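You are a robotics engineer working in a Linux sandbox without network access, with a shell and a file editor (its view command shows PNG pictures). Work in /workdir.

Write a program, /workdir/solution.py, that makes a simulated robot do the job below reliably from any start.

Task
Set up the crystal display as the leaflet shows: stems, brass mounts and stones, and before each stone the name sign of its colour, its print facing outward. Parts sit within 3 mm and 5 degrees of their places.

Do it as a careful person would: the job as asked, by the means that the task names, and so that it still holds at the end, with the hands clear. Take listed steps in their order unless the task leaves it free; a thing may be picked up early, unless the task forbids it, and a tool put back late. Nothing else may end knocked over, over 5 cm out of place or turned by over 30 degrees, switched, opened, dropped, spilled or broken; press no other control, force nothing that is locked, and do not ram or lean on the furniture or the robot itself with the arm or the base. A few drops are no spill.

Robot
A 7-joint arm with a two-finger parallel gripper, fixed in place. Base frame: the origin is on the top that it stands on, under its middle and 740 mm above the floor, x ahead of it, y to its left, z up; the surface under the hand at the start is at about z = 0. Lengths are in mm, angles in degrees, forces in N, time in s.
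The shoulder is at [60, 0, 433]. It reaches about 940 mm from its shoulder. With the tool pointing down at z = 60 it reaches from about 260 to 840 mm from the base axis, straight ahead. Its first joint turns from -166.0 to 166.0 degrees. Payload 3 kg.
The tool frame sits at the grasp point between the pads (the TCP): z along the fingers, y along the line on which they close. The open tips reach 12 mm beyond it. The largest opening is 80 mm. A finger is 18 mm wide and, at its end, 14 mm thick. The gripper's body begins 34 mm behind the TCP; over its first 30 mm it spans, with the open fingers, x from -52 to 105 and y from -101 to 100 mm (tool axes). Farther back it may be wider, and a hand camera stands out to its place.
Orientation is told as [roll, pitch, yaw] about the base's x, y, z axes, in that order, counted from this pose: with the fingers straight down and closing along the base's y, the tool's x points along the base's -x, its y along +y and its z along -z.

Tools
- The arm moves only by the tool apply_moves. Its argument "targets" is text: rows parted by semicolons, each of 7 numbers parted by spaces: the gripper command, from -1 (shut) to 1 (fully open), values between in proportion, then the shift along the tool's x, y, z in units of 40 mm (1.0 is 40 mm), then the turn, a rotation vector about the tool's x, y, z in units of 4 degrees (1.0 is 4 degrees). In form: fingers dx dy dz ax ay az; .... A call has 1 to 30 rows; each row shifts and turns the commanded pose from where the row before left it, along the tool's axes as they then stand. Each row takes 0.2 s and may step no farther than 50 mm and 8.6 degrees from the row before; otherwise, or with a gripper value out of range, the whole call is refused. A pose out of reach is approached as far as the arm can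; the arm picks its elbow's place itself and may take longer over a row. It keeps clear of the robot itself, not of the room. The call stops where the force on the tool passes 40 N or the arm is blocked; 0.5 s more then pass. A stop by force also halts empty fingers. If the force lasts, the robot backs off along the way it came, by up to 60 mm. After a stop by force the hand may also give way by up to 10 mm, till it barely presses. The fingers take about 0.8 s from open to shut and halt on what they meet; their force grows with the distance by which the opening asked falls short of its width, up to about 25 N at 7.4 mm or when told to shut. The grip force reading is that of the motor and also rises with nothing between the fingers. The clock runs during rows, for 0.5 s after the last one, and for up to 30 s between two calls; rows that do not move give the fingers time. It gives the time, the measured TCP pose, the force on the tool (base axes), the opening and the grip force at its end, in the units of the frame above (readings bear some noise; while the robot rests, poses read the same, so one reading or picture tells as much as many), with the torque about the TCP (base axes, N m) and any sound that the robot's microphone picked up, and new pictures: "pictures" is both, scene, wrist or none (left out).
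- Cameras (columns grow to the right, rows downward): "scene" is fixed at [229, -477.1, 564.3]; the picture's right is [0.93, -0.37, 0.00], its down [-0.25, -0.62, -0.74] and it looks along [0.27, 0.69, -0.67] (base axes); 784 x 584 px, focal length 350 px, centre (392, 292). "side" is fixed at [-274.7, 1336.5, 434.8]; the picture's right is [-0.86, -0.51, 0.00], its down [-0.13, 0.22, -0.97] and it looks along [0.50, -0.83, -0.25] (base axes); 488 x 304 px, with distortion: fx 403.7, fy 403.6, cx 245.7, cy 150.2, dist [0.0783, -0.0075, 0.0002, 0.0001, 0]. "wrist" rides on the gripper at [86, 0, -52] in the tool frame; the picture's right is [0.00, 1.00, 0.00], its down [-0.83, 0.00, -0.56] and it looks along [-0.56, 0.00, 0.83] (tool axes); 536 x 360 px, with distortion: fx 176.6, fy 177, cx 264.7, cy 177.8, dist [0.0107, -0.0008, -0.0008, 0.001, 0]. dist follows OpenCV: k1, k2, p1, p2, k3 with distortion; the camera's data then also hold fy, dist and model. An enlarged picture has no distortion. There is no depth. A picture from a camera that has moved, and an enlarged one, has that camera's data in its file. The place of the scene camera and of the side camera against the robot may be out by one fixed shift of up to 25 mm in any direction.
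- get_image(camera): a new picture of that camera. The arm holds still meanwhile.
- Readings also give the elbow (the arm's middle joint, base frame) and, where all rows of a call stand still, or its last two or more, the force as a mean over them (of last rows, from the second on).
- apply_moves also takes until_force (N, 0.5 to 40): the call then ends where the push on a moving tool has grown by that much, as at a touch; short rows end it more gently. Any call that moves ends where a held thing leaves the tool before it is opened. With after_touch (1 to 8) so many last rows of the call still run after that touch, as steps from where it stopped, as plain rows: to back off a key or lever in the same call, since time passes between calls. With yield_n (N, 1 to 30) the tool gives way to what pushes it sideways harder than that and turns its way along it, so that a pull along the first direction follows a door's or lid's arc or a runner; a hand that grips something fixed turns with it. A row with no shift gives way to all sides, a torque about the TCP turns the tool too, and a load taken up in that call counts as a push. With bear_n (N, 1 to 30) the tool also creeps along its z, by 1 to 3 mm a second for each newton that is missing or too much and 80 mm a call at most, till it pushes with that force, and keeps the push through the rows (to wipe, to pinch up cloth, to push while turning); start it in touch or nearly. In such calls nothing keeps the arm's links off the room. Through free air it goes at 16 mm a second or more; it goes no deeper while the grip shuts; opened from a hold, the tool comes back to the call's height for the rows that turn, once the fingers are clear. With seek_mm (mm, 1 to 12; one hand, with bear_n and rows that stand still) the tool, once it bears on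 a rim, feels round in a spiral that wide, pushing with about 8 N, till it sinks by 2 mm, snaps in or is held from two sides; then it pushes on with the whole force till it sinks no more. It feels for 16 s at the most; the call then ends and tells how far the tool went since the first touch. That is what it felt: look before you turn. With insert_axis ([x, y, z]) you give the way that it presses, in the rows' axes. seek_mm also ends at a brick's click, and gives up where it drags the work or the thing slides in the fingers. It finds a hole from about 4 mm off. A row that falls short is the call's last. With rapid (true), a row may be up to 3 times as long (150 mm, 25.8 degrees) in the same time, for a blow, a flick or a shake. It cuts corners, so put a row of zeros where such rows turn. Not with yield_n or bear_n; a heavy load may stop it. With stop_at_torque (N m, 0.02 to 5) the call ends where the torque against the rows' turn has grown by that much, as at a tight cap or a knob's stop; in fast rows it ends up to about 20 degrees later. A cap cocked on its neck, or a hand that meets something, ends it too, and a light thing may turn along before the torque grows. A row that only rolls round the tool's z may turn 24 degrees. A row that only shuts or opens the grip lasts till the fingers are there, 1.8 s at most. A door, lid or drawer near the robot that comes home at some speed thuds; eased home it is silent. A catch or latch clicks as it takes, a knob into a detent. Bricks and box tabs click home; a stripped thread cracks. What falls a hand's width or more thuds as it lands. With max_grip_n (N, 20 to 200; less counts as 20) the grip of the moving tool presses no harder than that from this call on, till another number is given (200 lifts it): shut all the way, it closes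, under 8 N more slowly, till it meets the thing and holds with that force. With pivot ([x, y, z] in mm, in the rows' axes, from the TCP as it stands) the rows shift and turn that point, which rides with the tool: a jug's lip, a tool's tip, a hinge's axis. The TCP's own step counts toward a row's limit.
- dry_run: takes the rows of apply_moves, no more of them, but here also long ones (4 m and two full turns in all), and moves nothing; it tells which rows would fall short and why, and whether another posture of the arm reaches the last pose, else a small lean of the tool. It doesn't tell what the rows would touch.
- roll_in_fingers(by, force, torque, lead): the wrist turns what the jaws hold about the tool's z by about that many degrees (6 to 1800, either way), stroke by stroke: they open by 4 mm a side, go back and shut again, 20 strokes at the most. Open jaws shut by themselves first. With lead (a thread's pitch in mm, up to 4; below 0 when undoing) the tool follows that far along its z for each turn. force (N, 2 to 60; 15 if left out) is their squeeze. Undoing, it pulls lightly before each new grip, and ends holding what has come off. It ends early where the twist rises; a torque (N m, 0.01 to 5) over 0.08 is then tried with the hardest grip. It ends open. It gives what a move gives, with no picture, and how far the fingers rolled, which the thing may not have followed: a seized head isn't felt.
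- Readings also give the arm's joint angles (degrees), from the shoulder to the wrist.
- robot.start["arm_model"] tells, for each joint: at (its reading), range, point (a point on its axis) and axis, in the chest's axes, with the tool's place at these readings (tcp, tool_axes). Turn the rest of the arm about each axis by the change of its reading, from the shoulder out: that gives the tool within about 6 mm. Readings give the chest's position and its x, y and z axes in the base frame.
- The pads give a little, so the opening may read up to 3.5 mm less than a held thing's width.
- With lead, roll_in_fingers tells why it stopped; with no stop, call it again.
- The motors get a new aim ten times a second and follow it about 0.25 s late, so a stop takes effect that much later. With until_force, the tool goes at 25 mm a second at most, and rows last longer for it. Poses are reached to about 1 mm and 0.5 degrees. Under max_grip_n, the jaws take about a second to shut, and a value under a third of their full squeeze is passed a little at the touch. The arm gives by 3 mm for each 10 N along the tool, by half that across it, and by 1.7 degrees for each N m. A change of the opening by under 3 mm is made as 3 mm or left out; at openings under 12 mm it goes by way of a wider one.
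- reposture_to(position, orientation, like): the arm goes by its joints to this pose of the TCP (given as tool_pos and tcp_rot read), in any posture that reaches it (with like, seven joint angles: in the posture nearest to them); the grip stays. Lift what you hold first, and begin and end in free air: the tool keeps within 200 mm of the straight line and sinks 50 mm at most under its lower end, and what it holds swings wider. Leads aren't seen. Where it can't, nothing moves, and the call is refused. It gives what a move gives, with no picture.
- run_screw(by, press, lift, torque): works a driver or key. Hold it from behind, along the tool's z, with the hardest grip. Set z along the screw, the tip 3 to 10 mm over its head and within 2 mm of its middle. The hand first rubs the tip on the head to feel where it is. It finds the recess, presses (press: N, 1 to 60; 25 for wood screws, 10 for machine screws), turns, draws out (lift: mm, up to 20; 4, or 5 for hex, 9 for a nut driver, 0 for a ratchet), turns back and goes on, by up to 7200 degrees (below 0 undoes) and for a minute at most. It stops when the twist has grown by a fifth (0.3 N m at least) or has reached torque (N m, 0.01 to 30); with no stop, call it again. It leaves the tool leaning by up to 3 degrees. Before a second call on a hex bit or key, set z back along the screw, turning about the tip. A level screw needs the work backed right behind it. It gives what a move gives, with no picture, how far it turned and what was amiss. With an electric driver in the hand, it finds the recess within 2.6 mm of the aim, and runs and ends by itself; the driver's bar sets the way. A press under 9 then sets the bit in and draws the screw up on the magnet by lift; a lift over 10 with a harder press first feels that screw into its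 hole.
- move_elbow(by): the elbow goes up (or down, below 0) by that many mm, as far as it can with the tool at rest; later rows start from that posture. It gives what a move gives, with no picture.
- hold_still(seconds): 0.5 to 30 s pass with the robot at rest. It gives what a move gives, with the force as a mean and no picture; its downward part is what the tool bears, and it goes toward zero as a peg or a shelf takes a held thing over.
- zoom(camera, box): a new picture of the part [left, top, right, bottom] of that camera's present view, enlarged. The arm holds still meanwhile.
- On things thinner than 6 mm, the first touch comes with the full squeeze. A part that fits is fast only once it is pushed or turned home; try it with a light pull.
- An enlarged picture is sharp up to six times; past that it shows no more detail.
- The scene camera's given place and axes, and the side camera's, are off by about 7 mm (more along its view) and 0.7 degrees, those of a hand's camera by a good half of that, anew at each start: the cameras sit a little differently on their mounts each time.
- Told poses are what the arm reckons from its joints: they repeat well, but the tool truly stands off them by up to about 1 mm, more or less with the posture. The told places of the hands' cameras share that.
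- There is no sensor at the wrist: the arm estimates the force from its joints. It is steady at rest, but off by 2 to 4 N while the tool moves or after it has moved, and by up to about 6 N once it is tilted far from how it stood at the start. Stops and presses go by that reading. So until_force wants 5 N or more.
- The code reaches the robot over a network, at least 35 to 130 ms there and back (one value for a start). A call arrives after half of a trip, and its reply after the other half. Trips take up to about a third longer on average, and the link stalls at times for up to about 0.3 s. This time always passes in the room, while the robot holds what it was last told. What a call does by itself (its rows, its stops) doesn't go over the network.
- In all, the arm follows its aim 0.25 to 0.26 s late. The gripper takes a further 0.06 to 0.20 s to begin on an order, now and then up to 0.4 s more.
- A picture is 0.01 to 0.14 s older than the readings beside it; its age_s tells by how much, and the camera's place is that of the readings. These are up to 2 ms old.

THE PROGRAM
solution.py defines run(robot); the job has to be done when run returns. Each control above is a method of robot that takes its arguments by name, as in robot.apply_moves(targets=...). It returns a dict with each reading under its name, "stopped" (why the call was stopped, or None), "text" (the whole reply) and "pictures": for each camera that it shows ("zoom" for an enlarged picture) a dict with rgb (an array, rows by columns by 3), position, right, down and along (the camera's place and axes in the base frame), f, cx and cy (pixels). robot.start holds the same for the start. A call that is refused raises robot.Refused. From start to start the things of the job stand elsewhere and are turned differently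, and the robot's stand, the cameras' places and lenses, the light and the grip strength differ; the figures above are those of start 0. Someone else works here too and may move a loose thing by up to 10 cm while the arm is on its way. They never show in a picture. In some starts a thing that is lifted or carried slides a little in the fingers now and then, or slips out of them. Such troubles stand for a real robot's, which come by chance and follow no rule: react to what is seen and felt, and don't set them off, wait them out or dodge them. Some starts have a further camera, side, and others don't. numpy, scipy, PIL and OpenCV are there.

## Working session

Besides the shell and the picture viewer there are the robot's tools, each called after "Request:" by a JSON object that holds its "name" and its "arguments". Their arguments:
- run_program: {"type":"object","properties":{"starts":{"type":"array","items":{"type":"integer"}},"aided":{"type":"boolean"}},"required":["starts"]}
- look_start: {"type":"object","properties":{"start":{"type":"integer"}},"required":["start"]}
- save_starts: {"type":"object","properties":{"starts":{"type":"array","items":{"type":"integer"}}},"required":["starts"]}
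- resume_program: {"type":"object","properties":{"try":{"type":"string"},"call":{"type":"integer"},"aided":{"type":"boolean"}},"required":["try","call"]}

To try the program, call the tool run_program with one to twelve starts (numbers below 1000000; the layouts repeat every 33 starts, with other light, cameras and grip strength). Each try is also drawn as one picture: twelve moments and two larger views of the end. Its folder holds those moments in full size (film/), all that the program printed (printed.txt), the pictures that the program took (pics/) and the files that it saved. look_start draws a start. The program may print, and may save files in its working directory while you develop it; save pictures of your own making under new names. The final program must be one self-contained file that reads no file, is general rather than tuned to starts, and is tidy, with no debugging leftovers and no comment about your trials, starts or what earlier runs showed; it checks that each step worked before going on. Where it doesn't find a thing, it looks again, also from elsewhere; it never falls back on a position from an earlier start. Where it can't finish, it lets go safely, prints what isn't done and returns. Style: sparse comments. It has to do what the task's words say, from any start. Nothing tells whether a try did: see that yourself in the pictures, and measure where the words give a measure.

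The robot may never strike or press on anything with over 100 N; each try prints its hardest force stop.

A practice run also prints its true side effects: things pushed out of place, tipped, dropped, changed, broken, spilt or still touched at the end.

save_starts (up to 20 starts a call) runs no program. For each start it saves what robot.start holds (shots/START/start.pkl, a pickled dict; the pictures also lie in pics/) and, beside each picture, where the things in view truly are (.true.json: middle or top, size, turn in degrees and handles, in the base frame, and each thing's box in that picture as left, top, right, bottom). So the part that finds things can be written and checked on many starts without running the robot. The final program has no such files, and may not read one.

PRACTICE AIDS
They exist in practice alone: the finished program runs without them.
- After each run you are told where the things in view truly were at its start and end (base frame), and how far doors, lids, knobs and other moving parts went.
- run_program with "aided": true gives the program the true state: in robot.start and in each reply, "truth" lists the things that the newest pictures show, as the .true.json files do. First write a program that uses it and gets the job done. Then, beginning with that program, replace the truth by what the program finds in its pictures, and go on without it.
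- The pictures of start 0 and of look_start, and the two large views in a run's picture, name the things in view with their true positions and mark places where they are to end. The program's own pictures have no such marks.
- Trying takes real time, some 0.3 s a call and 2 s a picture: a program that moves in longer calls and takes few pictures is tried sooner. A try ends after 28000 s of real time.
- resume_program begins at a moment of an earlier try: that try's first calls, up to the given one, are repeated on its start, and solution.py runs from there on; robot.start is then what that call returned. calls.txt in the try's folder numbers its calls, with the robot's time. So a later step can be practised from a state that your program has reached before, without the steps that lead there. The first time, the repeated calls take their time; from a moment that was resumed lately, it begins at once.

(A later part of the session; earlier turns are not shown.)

```bash
cd /workdir && grep . $(ls -d runs/*_start17 | tail -1)/printed.txt | cut -c1-210 | head -150
```

```text
   fit#6 find_block BASE score 0.53 seen 5.30 d [ 2.23 -4.87 -0.  ] [0.   0.   0.22]
   fit#6 find_block BASE score 0.36 seen 5.33 d [ 2.01 -4.65 -0.  ] [0.   0.   0.17]
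   fit#6 find_block BASE score 0.39 seen 5.37 d [-3.71  0.51 -0.  ] [0.   0.   2.04]
   fit#6 find_block BASE score 0.32 seen 5.40 d [-6.33 -1.44  0.  ] [0.  0.  0.1]
   fit#6 find_block BASE score 0.44 seen 5.31 d [  9.98 -12.16  -0.  ] [0.   0.   0.36]
   fit#6 find_block BASE score 0.31 seen 5.44 d [-9.74  7.35 -0.  ] [0.   0.   0.17]
   fit#6 find_block STEM_RACK score 0.66 seen 4.27 d [-3.35  4.78 -0.  ] [ 0.  0. -0.]
   fit#6 find_block STEM_RACK score 0.59 seen 3.99 d [-0.23  1.85 -0.  ] [0.   0.   2.94]
   fit#6 find_block STEM_RACK score 0.45 seen 4.53 d [ 7.24 -5.87 -0.  ] [ 0.    0.   -3.01]
   fit#6 find_block SIGN_RACK score 0.66 seen 5.53 d [ 3.19 -7.81 -0.  ] [ 0.    0.   -1.94]
   fit#6 find_block SIGN_RACK score 0.46 seen 5.40 d [ -4.04 -10.72  -0.  ] [ 0.    0.   -2.26]
   fit#6 find_block SIGN_RACK score 0.60 seen 4.62 d [ 7.72 -2.03 -0.  ] [ 0.    0.   -1.84]
   fit#7 calibrate BASE score 0.90 seen 0.98 d [ 0.29 -3.59  3.21] [ 0.    0.   -0.32]
   fit#8 calibrate BASE score 0.90 seen 1.00 d [ 7.22 -3.06  4.47] [ 0.    0.   -0.21]
   fit#9 calibrate BASE score 0.90 seen 0.92 d [7.72 2.47 4.67] [ 0.    0.   -0.31]
   fit#10 calibrate BASE score 0.88 seen 1.00 d [1.99 5.34 2.96] [0.   0.   0.07]
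   fit#7 calibrate BASE score 0.93 seen 0.98 d [-0.4  -0.03  0.22] [ 0.    0.   -0.04]
   fit#8 calibrate BASE score 0.92 seen 1.00 d [ 0.28 -0.24  0.33] [ 0.    0.   -0.02]
   fit#9 calibrate BASE score 0.94 seen 0.93 d [-0.07  0.45 -0.19] [0.   0.   0.01]
   fit#10 calibrate BASE score 0.89 seen 1.00 d [ 0.33 -0.24  0.21] [0.   0.   0.07]
   fit#10 find_block BASE score 0.85 seen 9.07 d [ 4.53 -5.83 -0.  ] [0.   0.   0.07]
   fit#10 find_block BASE score 0.49 seen 9.12 d [ 4.55 -5.82  0.  ] [0.   0.   0.07]
   fit#10 find_block BASE score 0.29 seen 4.81 d [-5.29  3.67  0.  ] [0.   0.   0.07]
   fit#10 find_block BASE score 0.33 seen 4.80 d [-5.17  3.55 -0.  ] [0.   0.   0.29]
   fit#10 find_block BASE score 0.55 seen 8.53 d [-3.46 -3.3  -0.  ] [0.   0.   0.07]
   fit#10 find_block BASE score 0.40 seen 8.53 d [-4.17 -2.54 -0.  ] [0.   0.   0.07]
   fit#10 find_block STEM_RACK score 0.82 seen 4.95 d [-0.95  4.11  0.  ] [ 0.    0.   -0.12]
   fit#10 find_block STEM_RACK score 0.62 seen 4.51 d [ 2.4  -4.57  0.  ] [ 0.    0.   -0.09]
   fit#10 find_block STEM_RACK score 0.46 seen 5.94 d [ 6.08 -3.12  0.  ] [0.   0.   2.79]
   fit#10 find_block SIGN_RACK score 0.74 seen 6.48 d [ 5.78 -0.65 -0.  ] [0.  0.  3.8]
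   fit#10 find_block SIGN_RACK score 0.61 seen 5.35 d [12.11  6.78 -0.  ] [0.   0.   4.05]
   fit#10 find_block SIGN_RACK score 0.47 seen 6.52 d [ -2.68 -10.56   0.  ] [ 0.    0.   -2.32]
[1.49 1.03 6.04] [-0.18 -0.43 -0.16]
   fit#11 read_leaflet LEAFLET score 0.84 seen 0.52 d [-0.45  1.    0.  ] [ 0.    0.   -0.38]
[('purple', 60), ('pink', 90), ('green', 120), ('blue', 90), ('yellow', 60)]
stem [np.float64(1.3), np.float64(26.1), np.float64(4.7)]
stem [np.float64(-17.6), np.float64(-7.1), np.float64(9.9)]
stem [np.float64(-18.5), np.float64(-6.2), np.float64(12.0)]
stem [np.float64(-10.1), np.float64(18.5), np.float64(2.7)]
stem [np.float64(31.1), np.float64(18.4), np.float64(2.3)]
   fit#13 count_signs SIGN_RACK score 0.83 seen 0.88 d [-1.59  0.49  0.  ] [0.   0.   0.57]
lettering 0.361 [161. 127.  21. 107.  77.]
lettering 0.355 [120.  48. 100. 174.   2.]
lettering 0.343 [  6.  66. 146.  60. 116.]
lettering 0.521 [ 38. 109. 103.  17. 159.]
lettering 0.094 [ 77.   5. 143. 131.  45.]
[[161. 127.  21. 107.  77.]
 [120.  48. 100. 174.   2.]
 [  6.  66. 146.  60. 116.]
 [ 38. 109. 103.  17. 159.]
 [ 77.   5. 143. 131.  45.]]
blob purple 0.79 purple stone [ 495.1 -475.6    0. ] 49
blob blue 0.72 blue stone [ 344.7 -330.1    0. ] 54
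blob yellow 0.73 yellow stone [ 339.9 -171.5    0. ] 23
blob green 0.72 green stone [ 609.3 -269.4    0. ] -1
blob pink 0.42 pink stone [ 806.9 -235.4    0. ] -7
blob yellow 0.10 yellow stone [ 798.4 -238.     0. ] 21
blob yellow 0.74 mount [398.4 102.   -0. ] 0
blob yellow 0.82 mount [441.1  35.6  -0. ] 1
blob yellow 0.76 mount [179.  137.1  -0. ] 0
blob yellow 0.65 mount [351.  343.2  -0. ] 1
blob yellow 0.69 mount [127.8 404.2  -0. ] 0
PLAN green sign (np.float64(2.0), Grip(yaw=270, height=26, width=3.6, cost=0), 10)
   slide [0. 0. 0.]  miss [0. 0. 0.] F [ 0.4 -1.8 -1.1] w 17.8  
   fit#24 locate SIGN.shape score 0.79 seen 0.63 d [-0.63 -0.81 -0.  ] [0.   0.   0.41]
   slide [ -0.92  -0.29 -39.91] {'until_force': 12} miss [-0.88  0.29  0.61] F [ 0.  -0.3  0.6] w 17.8  
   fit#25 locate SIGN.shape score 0.78 seen 0.92 d [ 0.26  0.31 -0.  ] [0.   0.   0.04]
   slide [ -2.69   3.62 -30.4 ] {'until_force': 12} miss [-0.01  0.08 -0.8 ] F [ 1.5 -0.9 -0.8] w 17.8  
   slide [0. 0. 0.]  miss [-0.1  0.   0. ] F [ 1.5 -0.5 -1.5] w 4.1  
   slide [ 0.  0. 14.]  miss [0.6 0.6 0.3] F [ 2.8 -1.1 -1.6] w 4.1  
   slide [-0.6 -0.6 69.7]  miss [-0.8  0.  -0.2] F [-0.7 -1.8 -0.5] w 4.1  
   fit#26 check_hold SIGN.shape score 0.79 seen 0.71 d [ 0.19 -0.31  0.06] [ 0.21 -0.12 -0.51]
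   fit#26 check_seat BASE score 0.96 seen 0.33 d [-0.63  0.08  0.17] [0.   0.   0.01]
   slide [ -5.66   5.13 -39.1 ] {'until_force': 10} miss [-0.04  0.47  0.4 ] F [ 0.9 -1.9 -1.3] w 4.1  
   fit#27 check_hold SIGN.shape score 0.70 seen 0.69 d [0.19 0.52 0.03] [-0.04  0.1  -0.72]
   fit#27 check_seat BASE score 0.95 seen 0.20 d [-0.04  0.03 -0.31] [ 0.    0.   -0.02]
   slide [ -0.24  -0.9  -17.71] {'until_force': 10} miss [-0.26  0.1  -0.89] F [-0.6 -1.4  0.6] w 4.1  
   fit#28 check_hold SIGN.shape score 0.79 seen 0.70 d [ 0.24 -0.23 -0.34] [-0.28 -0.05  0.94]
   fit#28 check_seat BASE score 0.88 seen 0.14 d [0.13 0.   0.15] [ 0.    0.   -0.04]
   slide [ 0.67 -0.04 -2.84] {'until_force': 10} miss [ 0.23 -0.26  0.64] F [-0.6 -2.2  1.1] w 4.1  
   slide [ -0.23   0.26 -16.14] {'until_force': 8} miss [-0.07 -0.16  6.64] F [ 0.7 -1.5 -0.8] w 4.1 stopped in row 8: the force on the tool changed by as much as was asked; the commanded pose now lies on the r
sunk 7.353661531002285 [-0.09  0.04  0.65]
   slide [  0.   0. -10.] {'until_force': 20} miss [0.1 0.1 9.9] F [-0.4 -1.4  5.1] w 4.1 stopped in row 4: the force on the tool changed by as much as was asked; the commanded pose now lies on the row's line, 
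pressed 7.453661531002286
   slide [0. 0. 0.]  miss [-0.1  0.   0. ] F [ 0.6 -2.6  0.5] w 11.9  
   slide [ 4.06 -3.83 30.69]  miss [ 0.04 -0.17  0.41] F [-0.3 -0.9 -0.6] w 11.9  
   slide [-0.04  0.17 29.59]  miss [-0.16  0.03 -0.89] F [ 1.1 -0.4 -0.1] w 11.9  
   fit#29 put SIGN.shape score 0.79 seen 0.64 d [-0.46 -0.3   0.56] [ 0.42 -0.04 -0.  ]
placed green sign [-0.45  0.19  1.1 ]
PLAN 120 mm stem (np.float64(1.6), Grip(yaw=0, height=98, width=10, cost=0), 10)
   slide [0. 0. 0.]  miss [ 0.  -0.1  0. ] F [ 1.1 -0.5  0. ] w 24.0  
   fit#30 locate STEMS[120].sha score 0.71 seen 0.78 d [ 0.32 -0.54 -0.  ] [0.   0.   0.03]
   slide [  0.79  -0.93 -20.35] {'until_force': 12} miss [ 0.81 -1.07 -0.55] F [ 1.  -0.7  0.6] w 24.0  
   fit#31 locate STEMS[120].sha score 0.72 seen 0.79 d [-0.01 -0.29  0.  ] [ 0.    0.   -0.02]
   slide [ -2.72  -6.33 -41.2 ] {'until_force': 12} miss [-0.28  0.83  0.4 ] F [ 0.5 -2.1  0.3] w 24.0  
   slide [0. 0. 0.]  miss [-0.1 -0.3 -0.1] F [ 0.2 -2.   0.4] w 10.0  
   slide [ 0.  0. 31.]  miss [ 0.3 -0.2 -0.2] F [ 0.6 -1.3 -0.3] w 10.0  
   slide [-0.3  0.2 50.2]  miss [-0.5  0.3 -0.3] F [ 2. -2.  0.] w 10.0  
   fit#32 check_hold STEMS[120].sha score 0.76 seen 0.77 d [-0.25 -0.06  0.3 ] [ 0.06 -0.28  0.06]
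   fit#32 check_seat BASE score 0.93 seen 0.61 d [0.11 0.03 0.39] [ 0.    0.   -0.02]
   slide [  0.61   0.78 -38.75] {'until_force': 10} miss [0.59 0.32 0.35] F [ 0.4 -0.9 -0.6] w 10.0  
   fit#33 check_hold STEMS[120].sha score 0.77 seen 0.77 d [-0.    0.16  0.08] [-0.15  0.07 -0.16]
   fit#33 check_seat BASE score 0.94 seen 0.54 d [-0.02 -0.14 -0.24] [ 0.    0.   -0.01]
   slide [ -0.65  -0.51 -17.52] {'until_force': 10} miss [0.25 0.71 0.32] F [ 0.1 -1.5 -0.4] w 10.0  
   fit#34 check_hold STEMS[120].sha score 0.75 seen 0.77 d [-0.15 -0.21 -0.08] [-0.02 -0.05 -0.03]
   fit#34 check_seat BASE score 0.93 seen 0.49 d [0.13 0.07 0.01] [0. 0. 0.]
   slide [-0.25 -0.42 -3.86] {'until_force': 10} miss [-0.85  0.12  0.06] F [-1.8 -1.3 -0.3] w 10.0  
   slide [  0.85  -0.12 -27.56] {'until_force': 8} miss [ 0.05 -0.08  7.76] F [ 2.3 -0.4  1.2] w 10.0 stopped in row 12: the force on the tool changed by as much as was asked; the commanded pose now lies on the
sunk 18.243706151827126 [-0.04 -0.01  1.76]
   slide [  0.   0. -10.] {'until_force': 20} miss [ 1.2 -0.3 10.1] F [ 3.  -0.7 -0.2] w 10.0 stopped in row 4: the force on the tool changed by as much as was asked; the commanded pose now lies on the row's li
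pressed 18.13910093945141
   slide [0. 0. 0.]  miss [-1.2  0.   0.2] F [ 2.3 -0.3 -0.3] w 18.1  
   slide [ 7.3  -0.01 41.39]  miss [ 0.3   0.51 -0.39] F [ 0.3 -0.9  0.9] w 18.1  
   slide [-0.3  -0.51 20.39]  miss [ 0.1  -0.69 -0.09] F [ 0.1 -2.1  0.4] w 18.1  
   fit#35 put STEMS[120].sha score 0.74 seen 0.81 d [-0.16 -0.03 -0.9 ] [ 0.05 -0.2   0.  ]
placed 120 mm stem [ 0.05 -0.02  0.96]
PLAN mount (np.float64(1.4), Grip(yaw=0, height=22, width=39, cost=0.0), 10)
   slide [0. 0. 0.]  miss [ 0.1  0.  -0.2] F [ 0.  -2.   0.5] w 52.9  
   fit#36 locate MOUNT.shape score 0.74 seen 1.00 d [-0.22  0.47 -0.  ] [ 0.    0.   -0.43]
   slide [ -0.14   0.46 -59.57] {'until_force': 12} miss [-0.26  0.04  0.27] F [ 1.8 -1.4  1.5] w 52.9  
   fit#37 locate MOUNT.shape score 0.61 seen 1.00 d [-0.38 -0.18 -0.  ] [ 0.    0.   -0.02]
   slide [ -4.59  -1.37 -26.5 ] {'until_force': 12} miss [ 0.39 -0.63  0.3 ] F [-0.1 -2.6  0.2] w 52.9  
   slide [0. 0. 0.]  miss [-0.1  0.3  0. ] F [ 0.1 -1.5 -0.1] w 37.8  
   slide [ 0.  0. 11.]  miss [-0.1  0.  -0.5] F [ 0.4 -4.  -0.1] w 37.8  
   slide [ 0.1  0.  80.5]  miss [-0.3 -0.5  0.3] F [ 1.4 -0.8  0.4] w 37.8  
   fit#38 check_hold MOUNT.shape score 0.60 seen 0.89 d [-0.35 -0.17 -0.03] [0.12 0.38 0.15]
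   fit#38 check_seat BASE score 0.95 seen 0.42 d [0.02 0.02 0.24] [ 0.    0.   -0.02]
   fit#38 check_seat STEMS[120].sha score 0.76 seen 0.81 d [-0.34 -0.14 -0.  ] [ 0.08 -0.33 -0.  ]
   slide [ -0.91  -0.24 -19.5 ] {'until_force': 10} miss [ 0.51 -0.16  0.7 ] F [ 1.1 -0.6  1.1] w 37.8  
   fit#39 check_hold MOUNT.shape score 0.59 seen 0.89 d [ 0.18 -0.04  0.26] [0.06 0.03 0.05]
   fit#39 check_seat BASE score 0.95 seen 0.40 d [-0.23 -0.04 -0.13] [0.   0.   0.01]
   fit#39 check_seat STEMS[120].sha score 0.72 seen 0.82 d [-0.05 -0.05 -0.  ] [-0.01 -0.07 -0.  ]
   slide [ -0.59   0.14 -17.6 ] {'until_force': 10} miss [-0.31 -0.44 -0.4 ] F [ 0.6 -1.8 -0.3] w 37.8  
   fit#40 check_hold MOUNT.shape score 0.56 seen 0.89 d [-0.2   0.1   0.02] [ 0.04 -0.02  0.07]
   fit#40 check_seat BASE score 0.95 seen 0.34 d [ 0.14 -0.05 -0.35] [0. 0. 0.]
   fit#40 check_seat STEMS[120].sha score 0.69 seen 0.58 d [0.28 0.07 0.  ] [-0.08  0.24  0.  ]
   slide [ 0.91  0.48 -3.39] {'until_force': 10} miss [-0.01  0.62 -0.21] F [ 0.1 -3.  -0.2] w 37.8  
   slide [  0.07  -0.62 -21.29] {'until_force': 8} miss [-0.57 -0.18  8.99] F [ 1.6 -0.9  1.7] w 37.8 stopped in row 8: the force on the tool changed by as much as was asked; the commanded pose now lies on the 
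sunk 11.008146737684651 [-0.44 -0.45  2.99]
   slide [  0.   0. -10.] {'until_force': 20} miss [ 1.1 -0.3 10.2] F [ 1.1 -2.1 -0.2] w 37.8 stopped in row 5: the force on the tool changed by as much as was asked; the commanded pose now lies on the row's li
pressed 10.81115880775354
   slide [0. 0. 0.]  miss [-0.5  0.2 -0.1] F [ 1.3 -2.4  0.1] w 46.7  
   slide [ 4.62  0.18 25.93]  miss [ 0.08 -0.08 -0.33] F [ 1.2 -1.8  0.1] w 46.7  
   slide [-0.08  0.08 20.33]  miss [-0.92 -0.08  0.77] F [ 0.8 -1.2  0. ] w 46.7  
   fit#41 put MOUNT.shape score 0.66 seen 1.00 d [ 0.04 -0.   -0.45] [-0.01 -0.61 -0.07]
placed mount [0.15 0.08 2.74]
PLAN green stone (np.float64(1.7), Grip(yaw=0, height=28, width=39.8, cost=0.0), 10)
   slide [0. 0. 0.]  miss [ 0.1  0.  -0.1] F [ 0.9 -1.3  0. ] w 53.7  
   fit#42 locate STONES["green" score 0.66 seen 1.00 d [-0.16  0.35  0.  ] [0.   0.   1.07]
   slide [  0.15   1.03 -30.18] {'until_force': 12} miss [ 0.35  0.97 -0.02] F [ 1.4 -1.6  0.3] w 53.7  
```

```bash
cd /workdir && grep . runs/009_start17/printed.txt | tail -n +150 | grep -E "PLAN|sunk|sought|pressed|placed|END|Trace|Error|hop|locate|hold" | cut -c1-170; grep -m2 "stopped in row" runs/009_start17/printed.txt | cut -c100-
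```

```text
   fit#43 locate STONES["green" score 0.60 seen 1.00 d [-0.32  0.11  0.  ] [ 0.  0. -0.]
   fit#44 check_hold STONES["green" score 0.64 seen 0.81 d [ 0.09 -0.24  0.63] [-0.05 -0.22 -0.05]
   fit#45 check_hold STONES["green" score 0.64 seen 0.81 d [-0.25  0.33 -0.02] [ 0.03 -0.36 -0.03]
   fit#46 check_hold STONES["green" score 0.65 seen 0.80 d [ 0.2  -0.2   0.14] [-0.18 -0.18 -0.2 ]
sunk 5.59915254430469 [ 0.1  -0.82  0.4 ]
pressed 5.6984554030080545
placed green stone [-1.44 -1.59  1.46]
PLAN yellow sign (np.float64(1.6), Grip(yaw=270, height=26, width=3.6, cost=0), 10)
   fit#48 locate SIGN.shape score 0.76 seen 0.63 d [ 0.14 -0.57 -0.  ] [ 0.   0.  -0.4]
   fit#49 locate SIGN.shape score 0.74 seen 0.63 d [-0.35  0.09  0.  ] [ 0.  0. -0.]
   fit#50 check_hold SIGN.shape score 0.79 seen 0.88 d [0.1  0.22 0.11] [-0.01 -0.04  0.4 ]
   fit#51 check_hold SIGN.shape score 0.82 seen 0.85 d [-0.03  0.04 -0.3 ] [ 0.02 -0.15 -0.01]
   fit#52 check_hold SIGN.shape score 0.80 seen 0.88 d [0.06 0.03 0.16] [-0.03  0.29 -0.06]
sunk 7.768591775915887 [0.02 0.14 0.23]
pressed 7.768591775915887
placed yellow sign [ 0.07 -0.63  0.22]
PLAN 60 mm stem (np.float64(2.3), Grip(yaw=0, height=46, width=10, cost=0.3), 10)
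   hop True [-12.   0.  12.   0.  -1.  -0.   0.] None
   fit#54 locate STEMS[60].shap score 0.65 seen 0.63 d [ 0.14 -0.79 -0.  ] [0.   0.   0.25]
   fit#55 locate STEMS[60].shap score 0.64 seen 0.63 d [ 0.12 -0.23 -0.  ] [0.   0.   0.07]
   fit#56 check_hold STEMS[60].shap score 0.73 seen 0.62 d [-0.39  0.05  0.01] [ 0.09 -0.44  0.1 ]
   fit#57 check_hold STEMS[60].shap score 0.77 seen 0.62 d [-0.18 -0.22 -0.14] [ 0.07 -0.09  0.07]
   fit#58 check_hold STEMS[60].shap score 0.68 seen 0.64 d [-0.04  0.33 -0.02] [-0.07  0.14 -0.09]
sunk 18.213747173244045 [-0.15 -0.07  1.79]
pressed 18.313644657157894
placed 60 mm stem [-0.45  0.01  1.15]
PLAN mount (np.float64(1.6), Grip(yaw=0, height=22, width=39, cost=0.0), 10)
   fit#60 locate MOUNT.shape score 0.71 seen 1.00 d [-0.35  0.56 -0.  ] [ 0.    0.   -0.84]
   fit#61 locate MOUNT.shape score 0.49 seen 1.00 d [-0.56  0.24  0.  ] [0.   0.   0.11]
   fit#62 check_hold MOUNT.shape score 0.58 seen 0.89 d [0.1  0.14 0.01] [0.03 0.02 0.  ]
   fit#63 check_hold MOUNT.shape score 0.55 seen 0.89 d [ 0.07 -0.28 -0.51] [0.15 0.17 0.17]
   fit#64 check_hold MOUNT.shape score 0.50 seen 0.89 d [-0.28  0.29  0.49] [-0.08  0.27 -0.11]
sunk 10.616776143893773 [0.83 0.41 3.38]
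pressed 10.916772433862931
placed mount [-0.06 -0.14  3.09]
PLAN yellow stone (np.float64(1.7), Grip(yaw=0, height=23, width=25.4, cost=0.0), 0)
   fit#66 locate STONES["yellow score 0.86 seen 1.00 d [ 0.9   0.01 -0.  ] [ 0.    0.   -0.28]
   fit#67 locate STONES["yellow score 0.83 seen 1.00 d [-0.25  0.02  0.  ] [0.   0.   0.03]
   fit#68 check_hold STONES["yellow score 0.69 seen 0.77 d [0.02 0.05 0.36] [ 0.08 -0.09  0.  ]
   fit#69 check_hold STONES["yellow score 0.73 seen 0.77 d [-0.27 -0.34 -0.19] [ 0.   -0.11 -0.07]
   fit#70 check_hold STONES["yellow score 0.72 seen 0.77 d [0.16 0.3  0.02] [0.   0.05 0.1 ]
sunk 5.216289916100795 [ 0.52 -1.07  0.78]
pressed 5.316559579654967
placed yellow stone [ 1.17 -0.73  0.5 ]
END real 273 clock 336
1 stopped in row 8: the force on the tool changed by as much as was asked; the commanded pose now lies on the row's line, as far along as the tool got 
n row 4: the force on the tool changed by as much as was asked; the commanded pose now lies on the row's line, as far along as the tool got 
```

View /workdir/runs/009_start17/film.png

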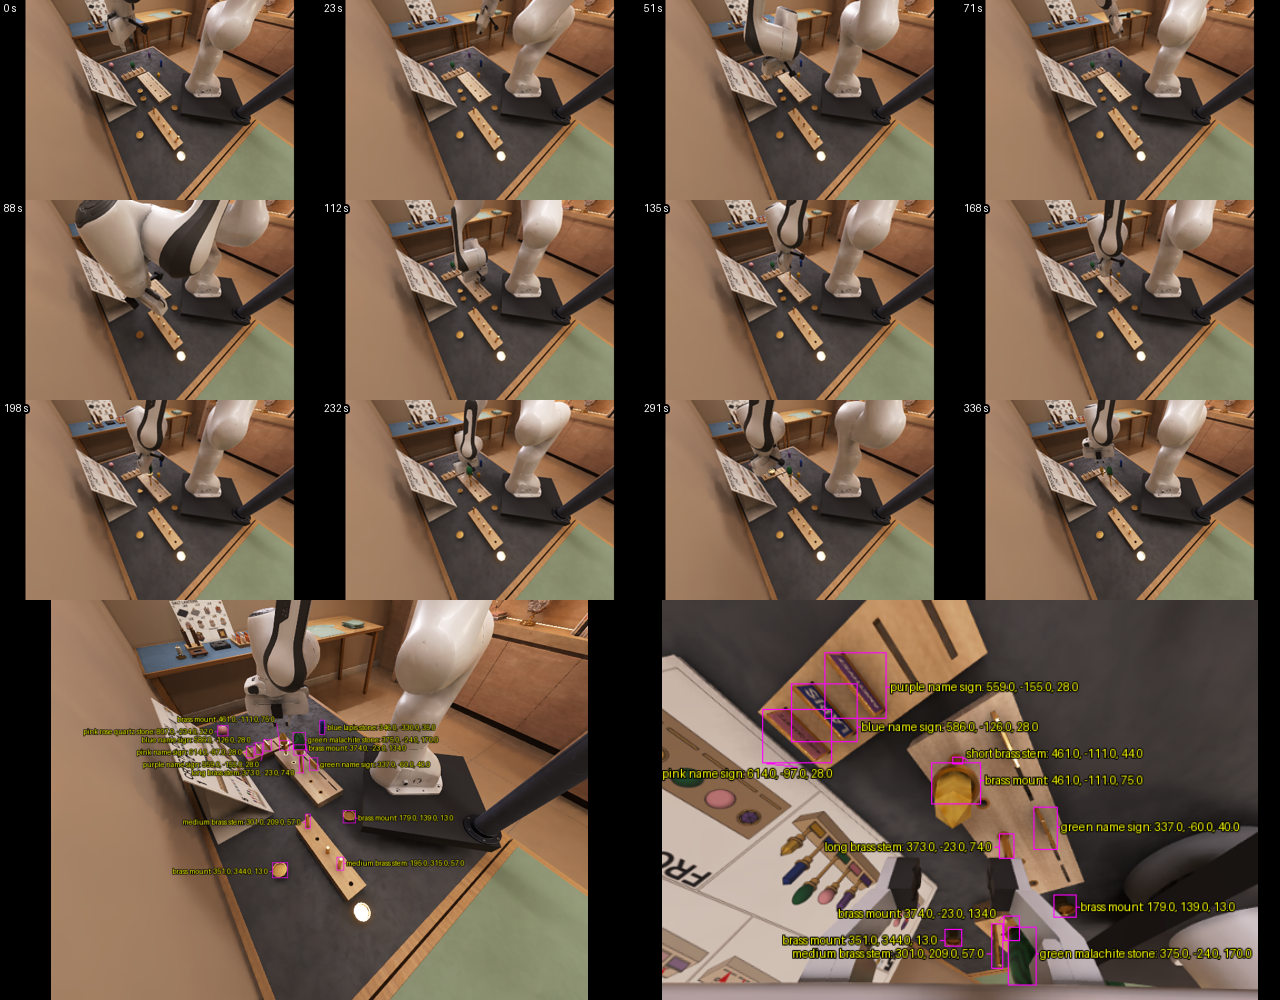

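```bash
cd /workdir && ls && wc -l src/*.py dev/*.py
```

```text
dev
pics
runs
shots
solution.py
src
start0
  156 src/10_kin.py
  116 src/20_view.py
  153 src/30_shapes.py
  127 src/40_fit.py
  110 src/45_layout.py
  161 src/47_scene.py
   37 src/48_leaflet.py
  199 src/50_plan.py
  170 src/55_grasp.py
   76 src/60_arm.py
  162 src/70_job.py
   95 src/80_build.py
    7 dev/e2.py
   31 dev/e3.py
   25 dev/e4.py
   52 dev/e5.py
   19 dev/e6.py
   17 dev/e7.py
   16 dev/k0.py
   22 dev/lib.py
   36 dev/log.py
   52 dev/pfit.py
    9 dev/sheet.py
   18 dev/t1.py
   15 dev/t2.py
   27 dev/t3.py
   33 dev/t4.py
   10 dev/t5.py
   22 dev/t6.py
    8 dev/t7.py
   22 dev/t8.py
    4 dev/t9.py
   18 dev/tri.py
   39 dev/x1.py
 2064 total
```

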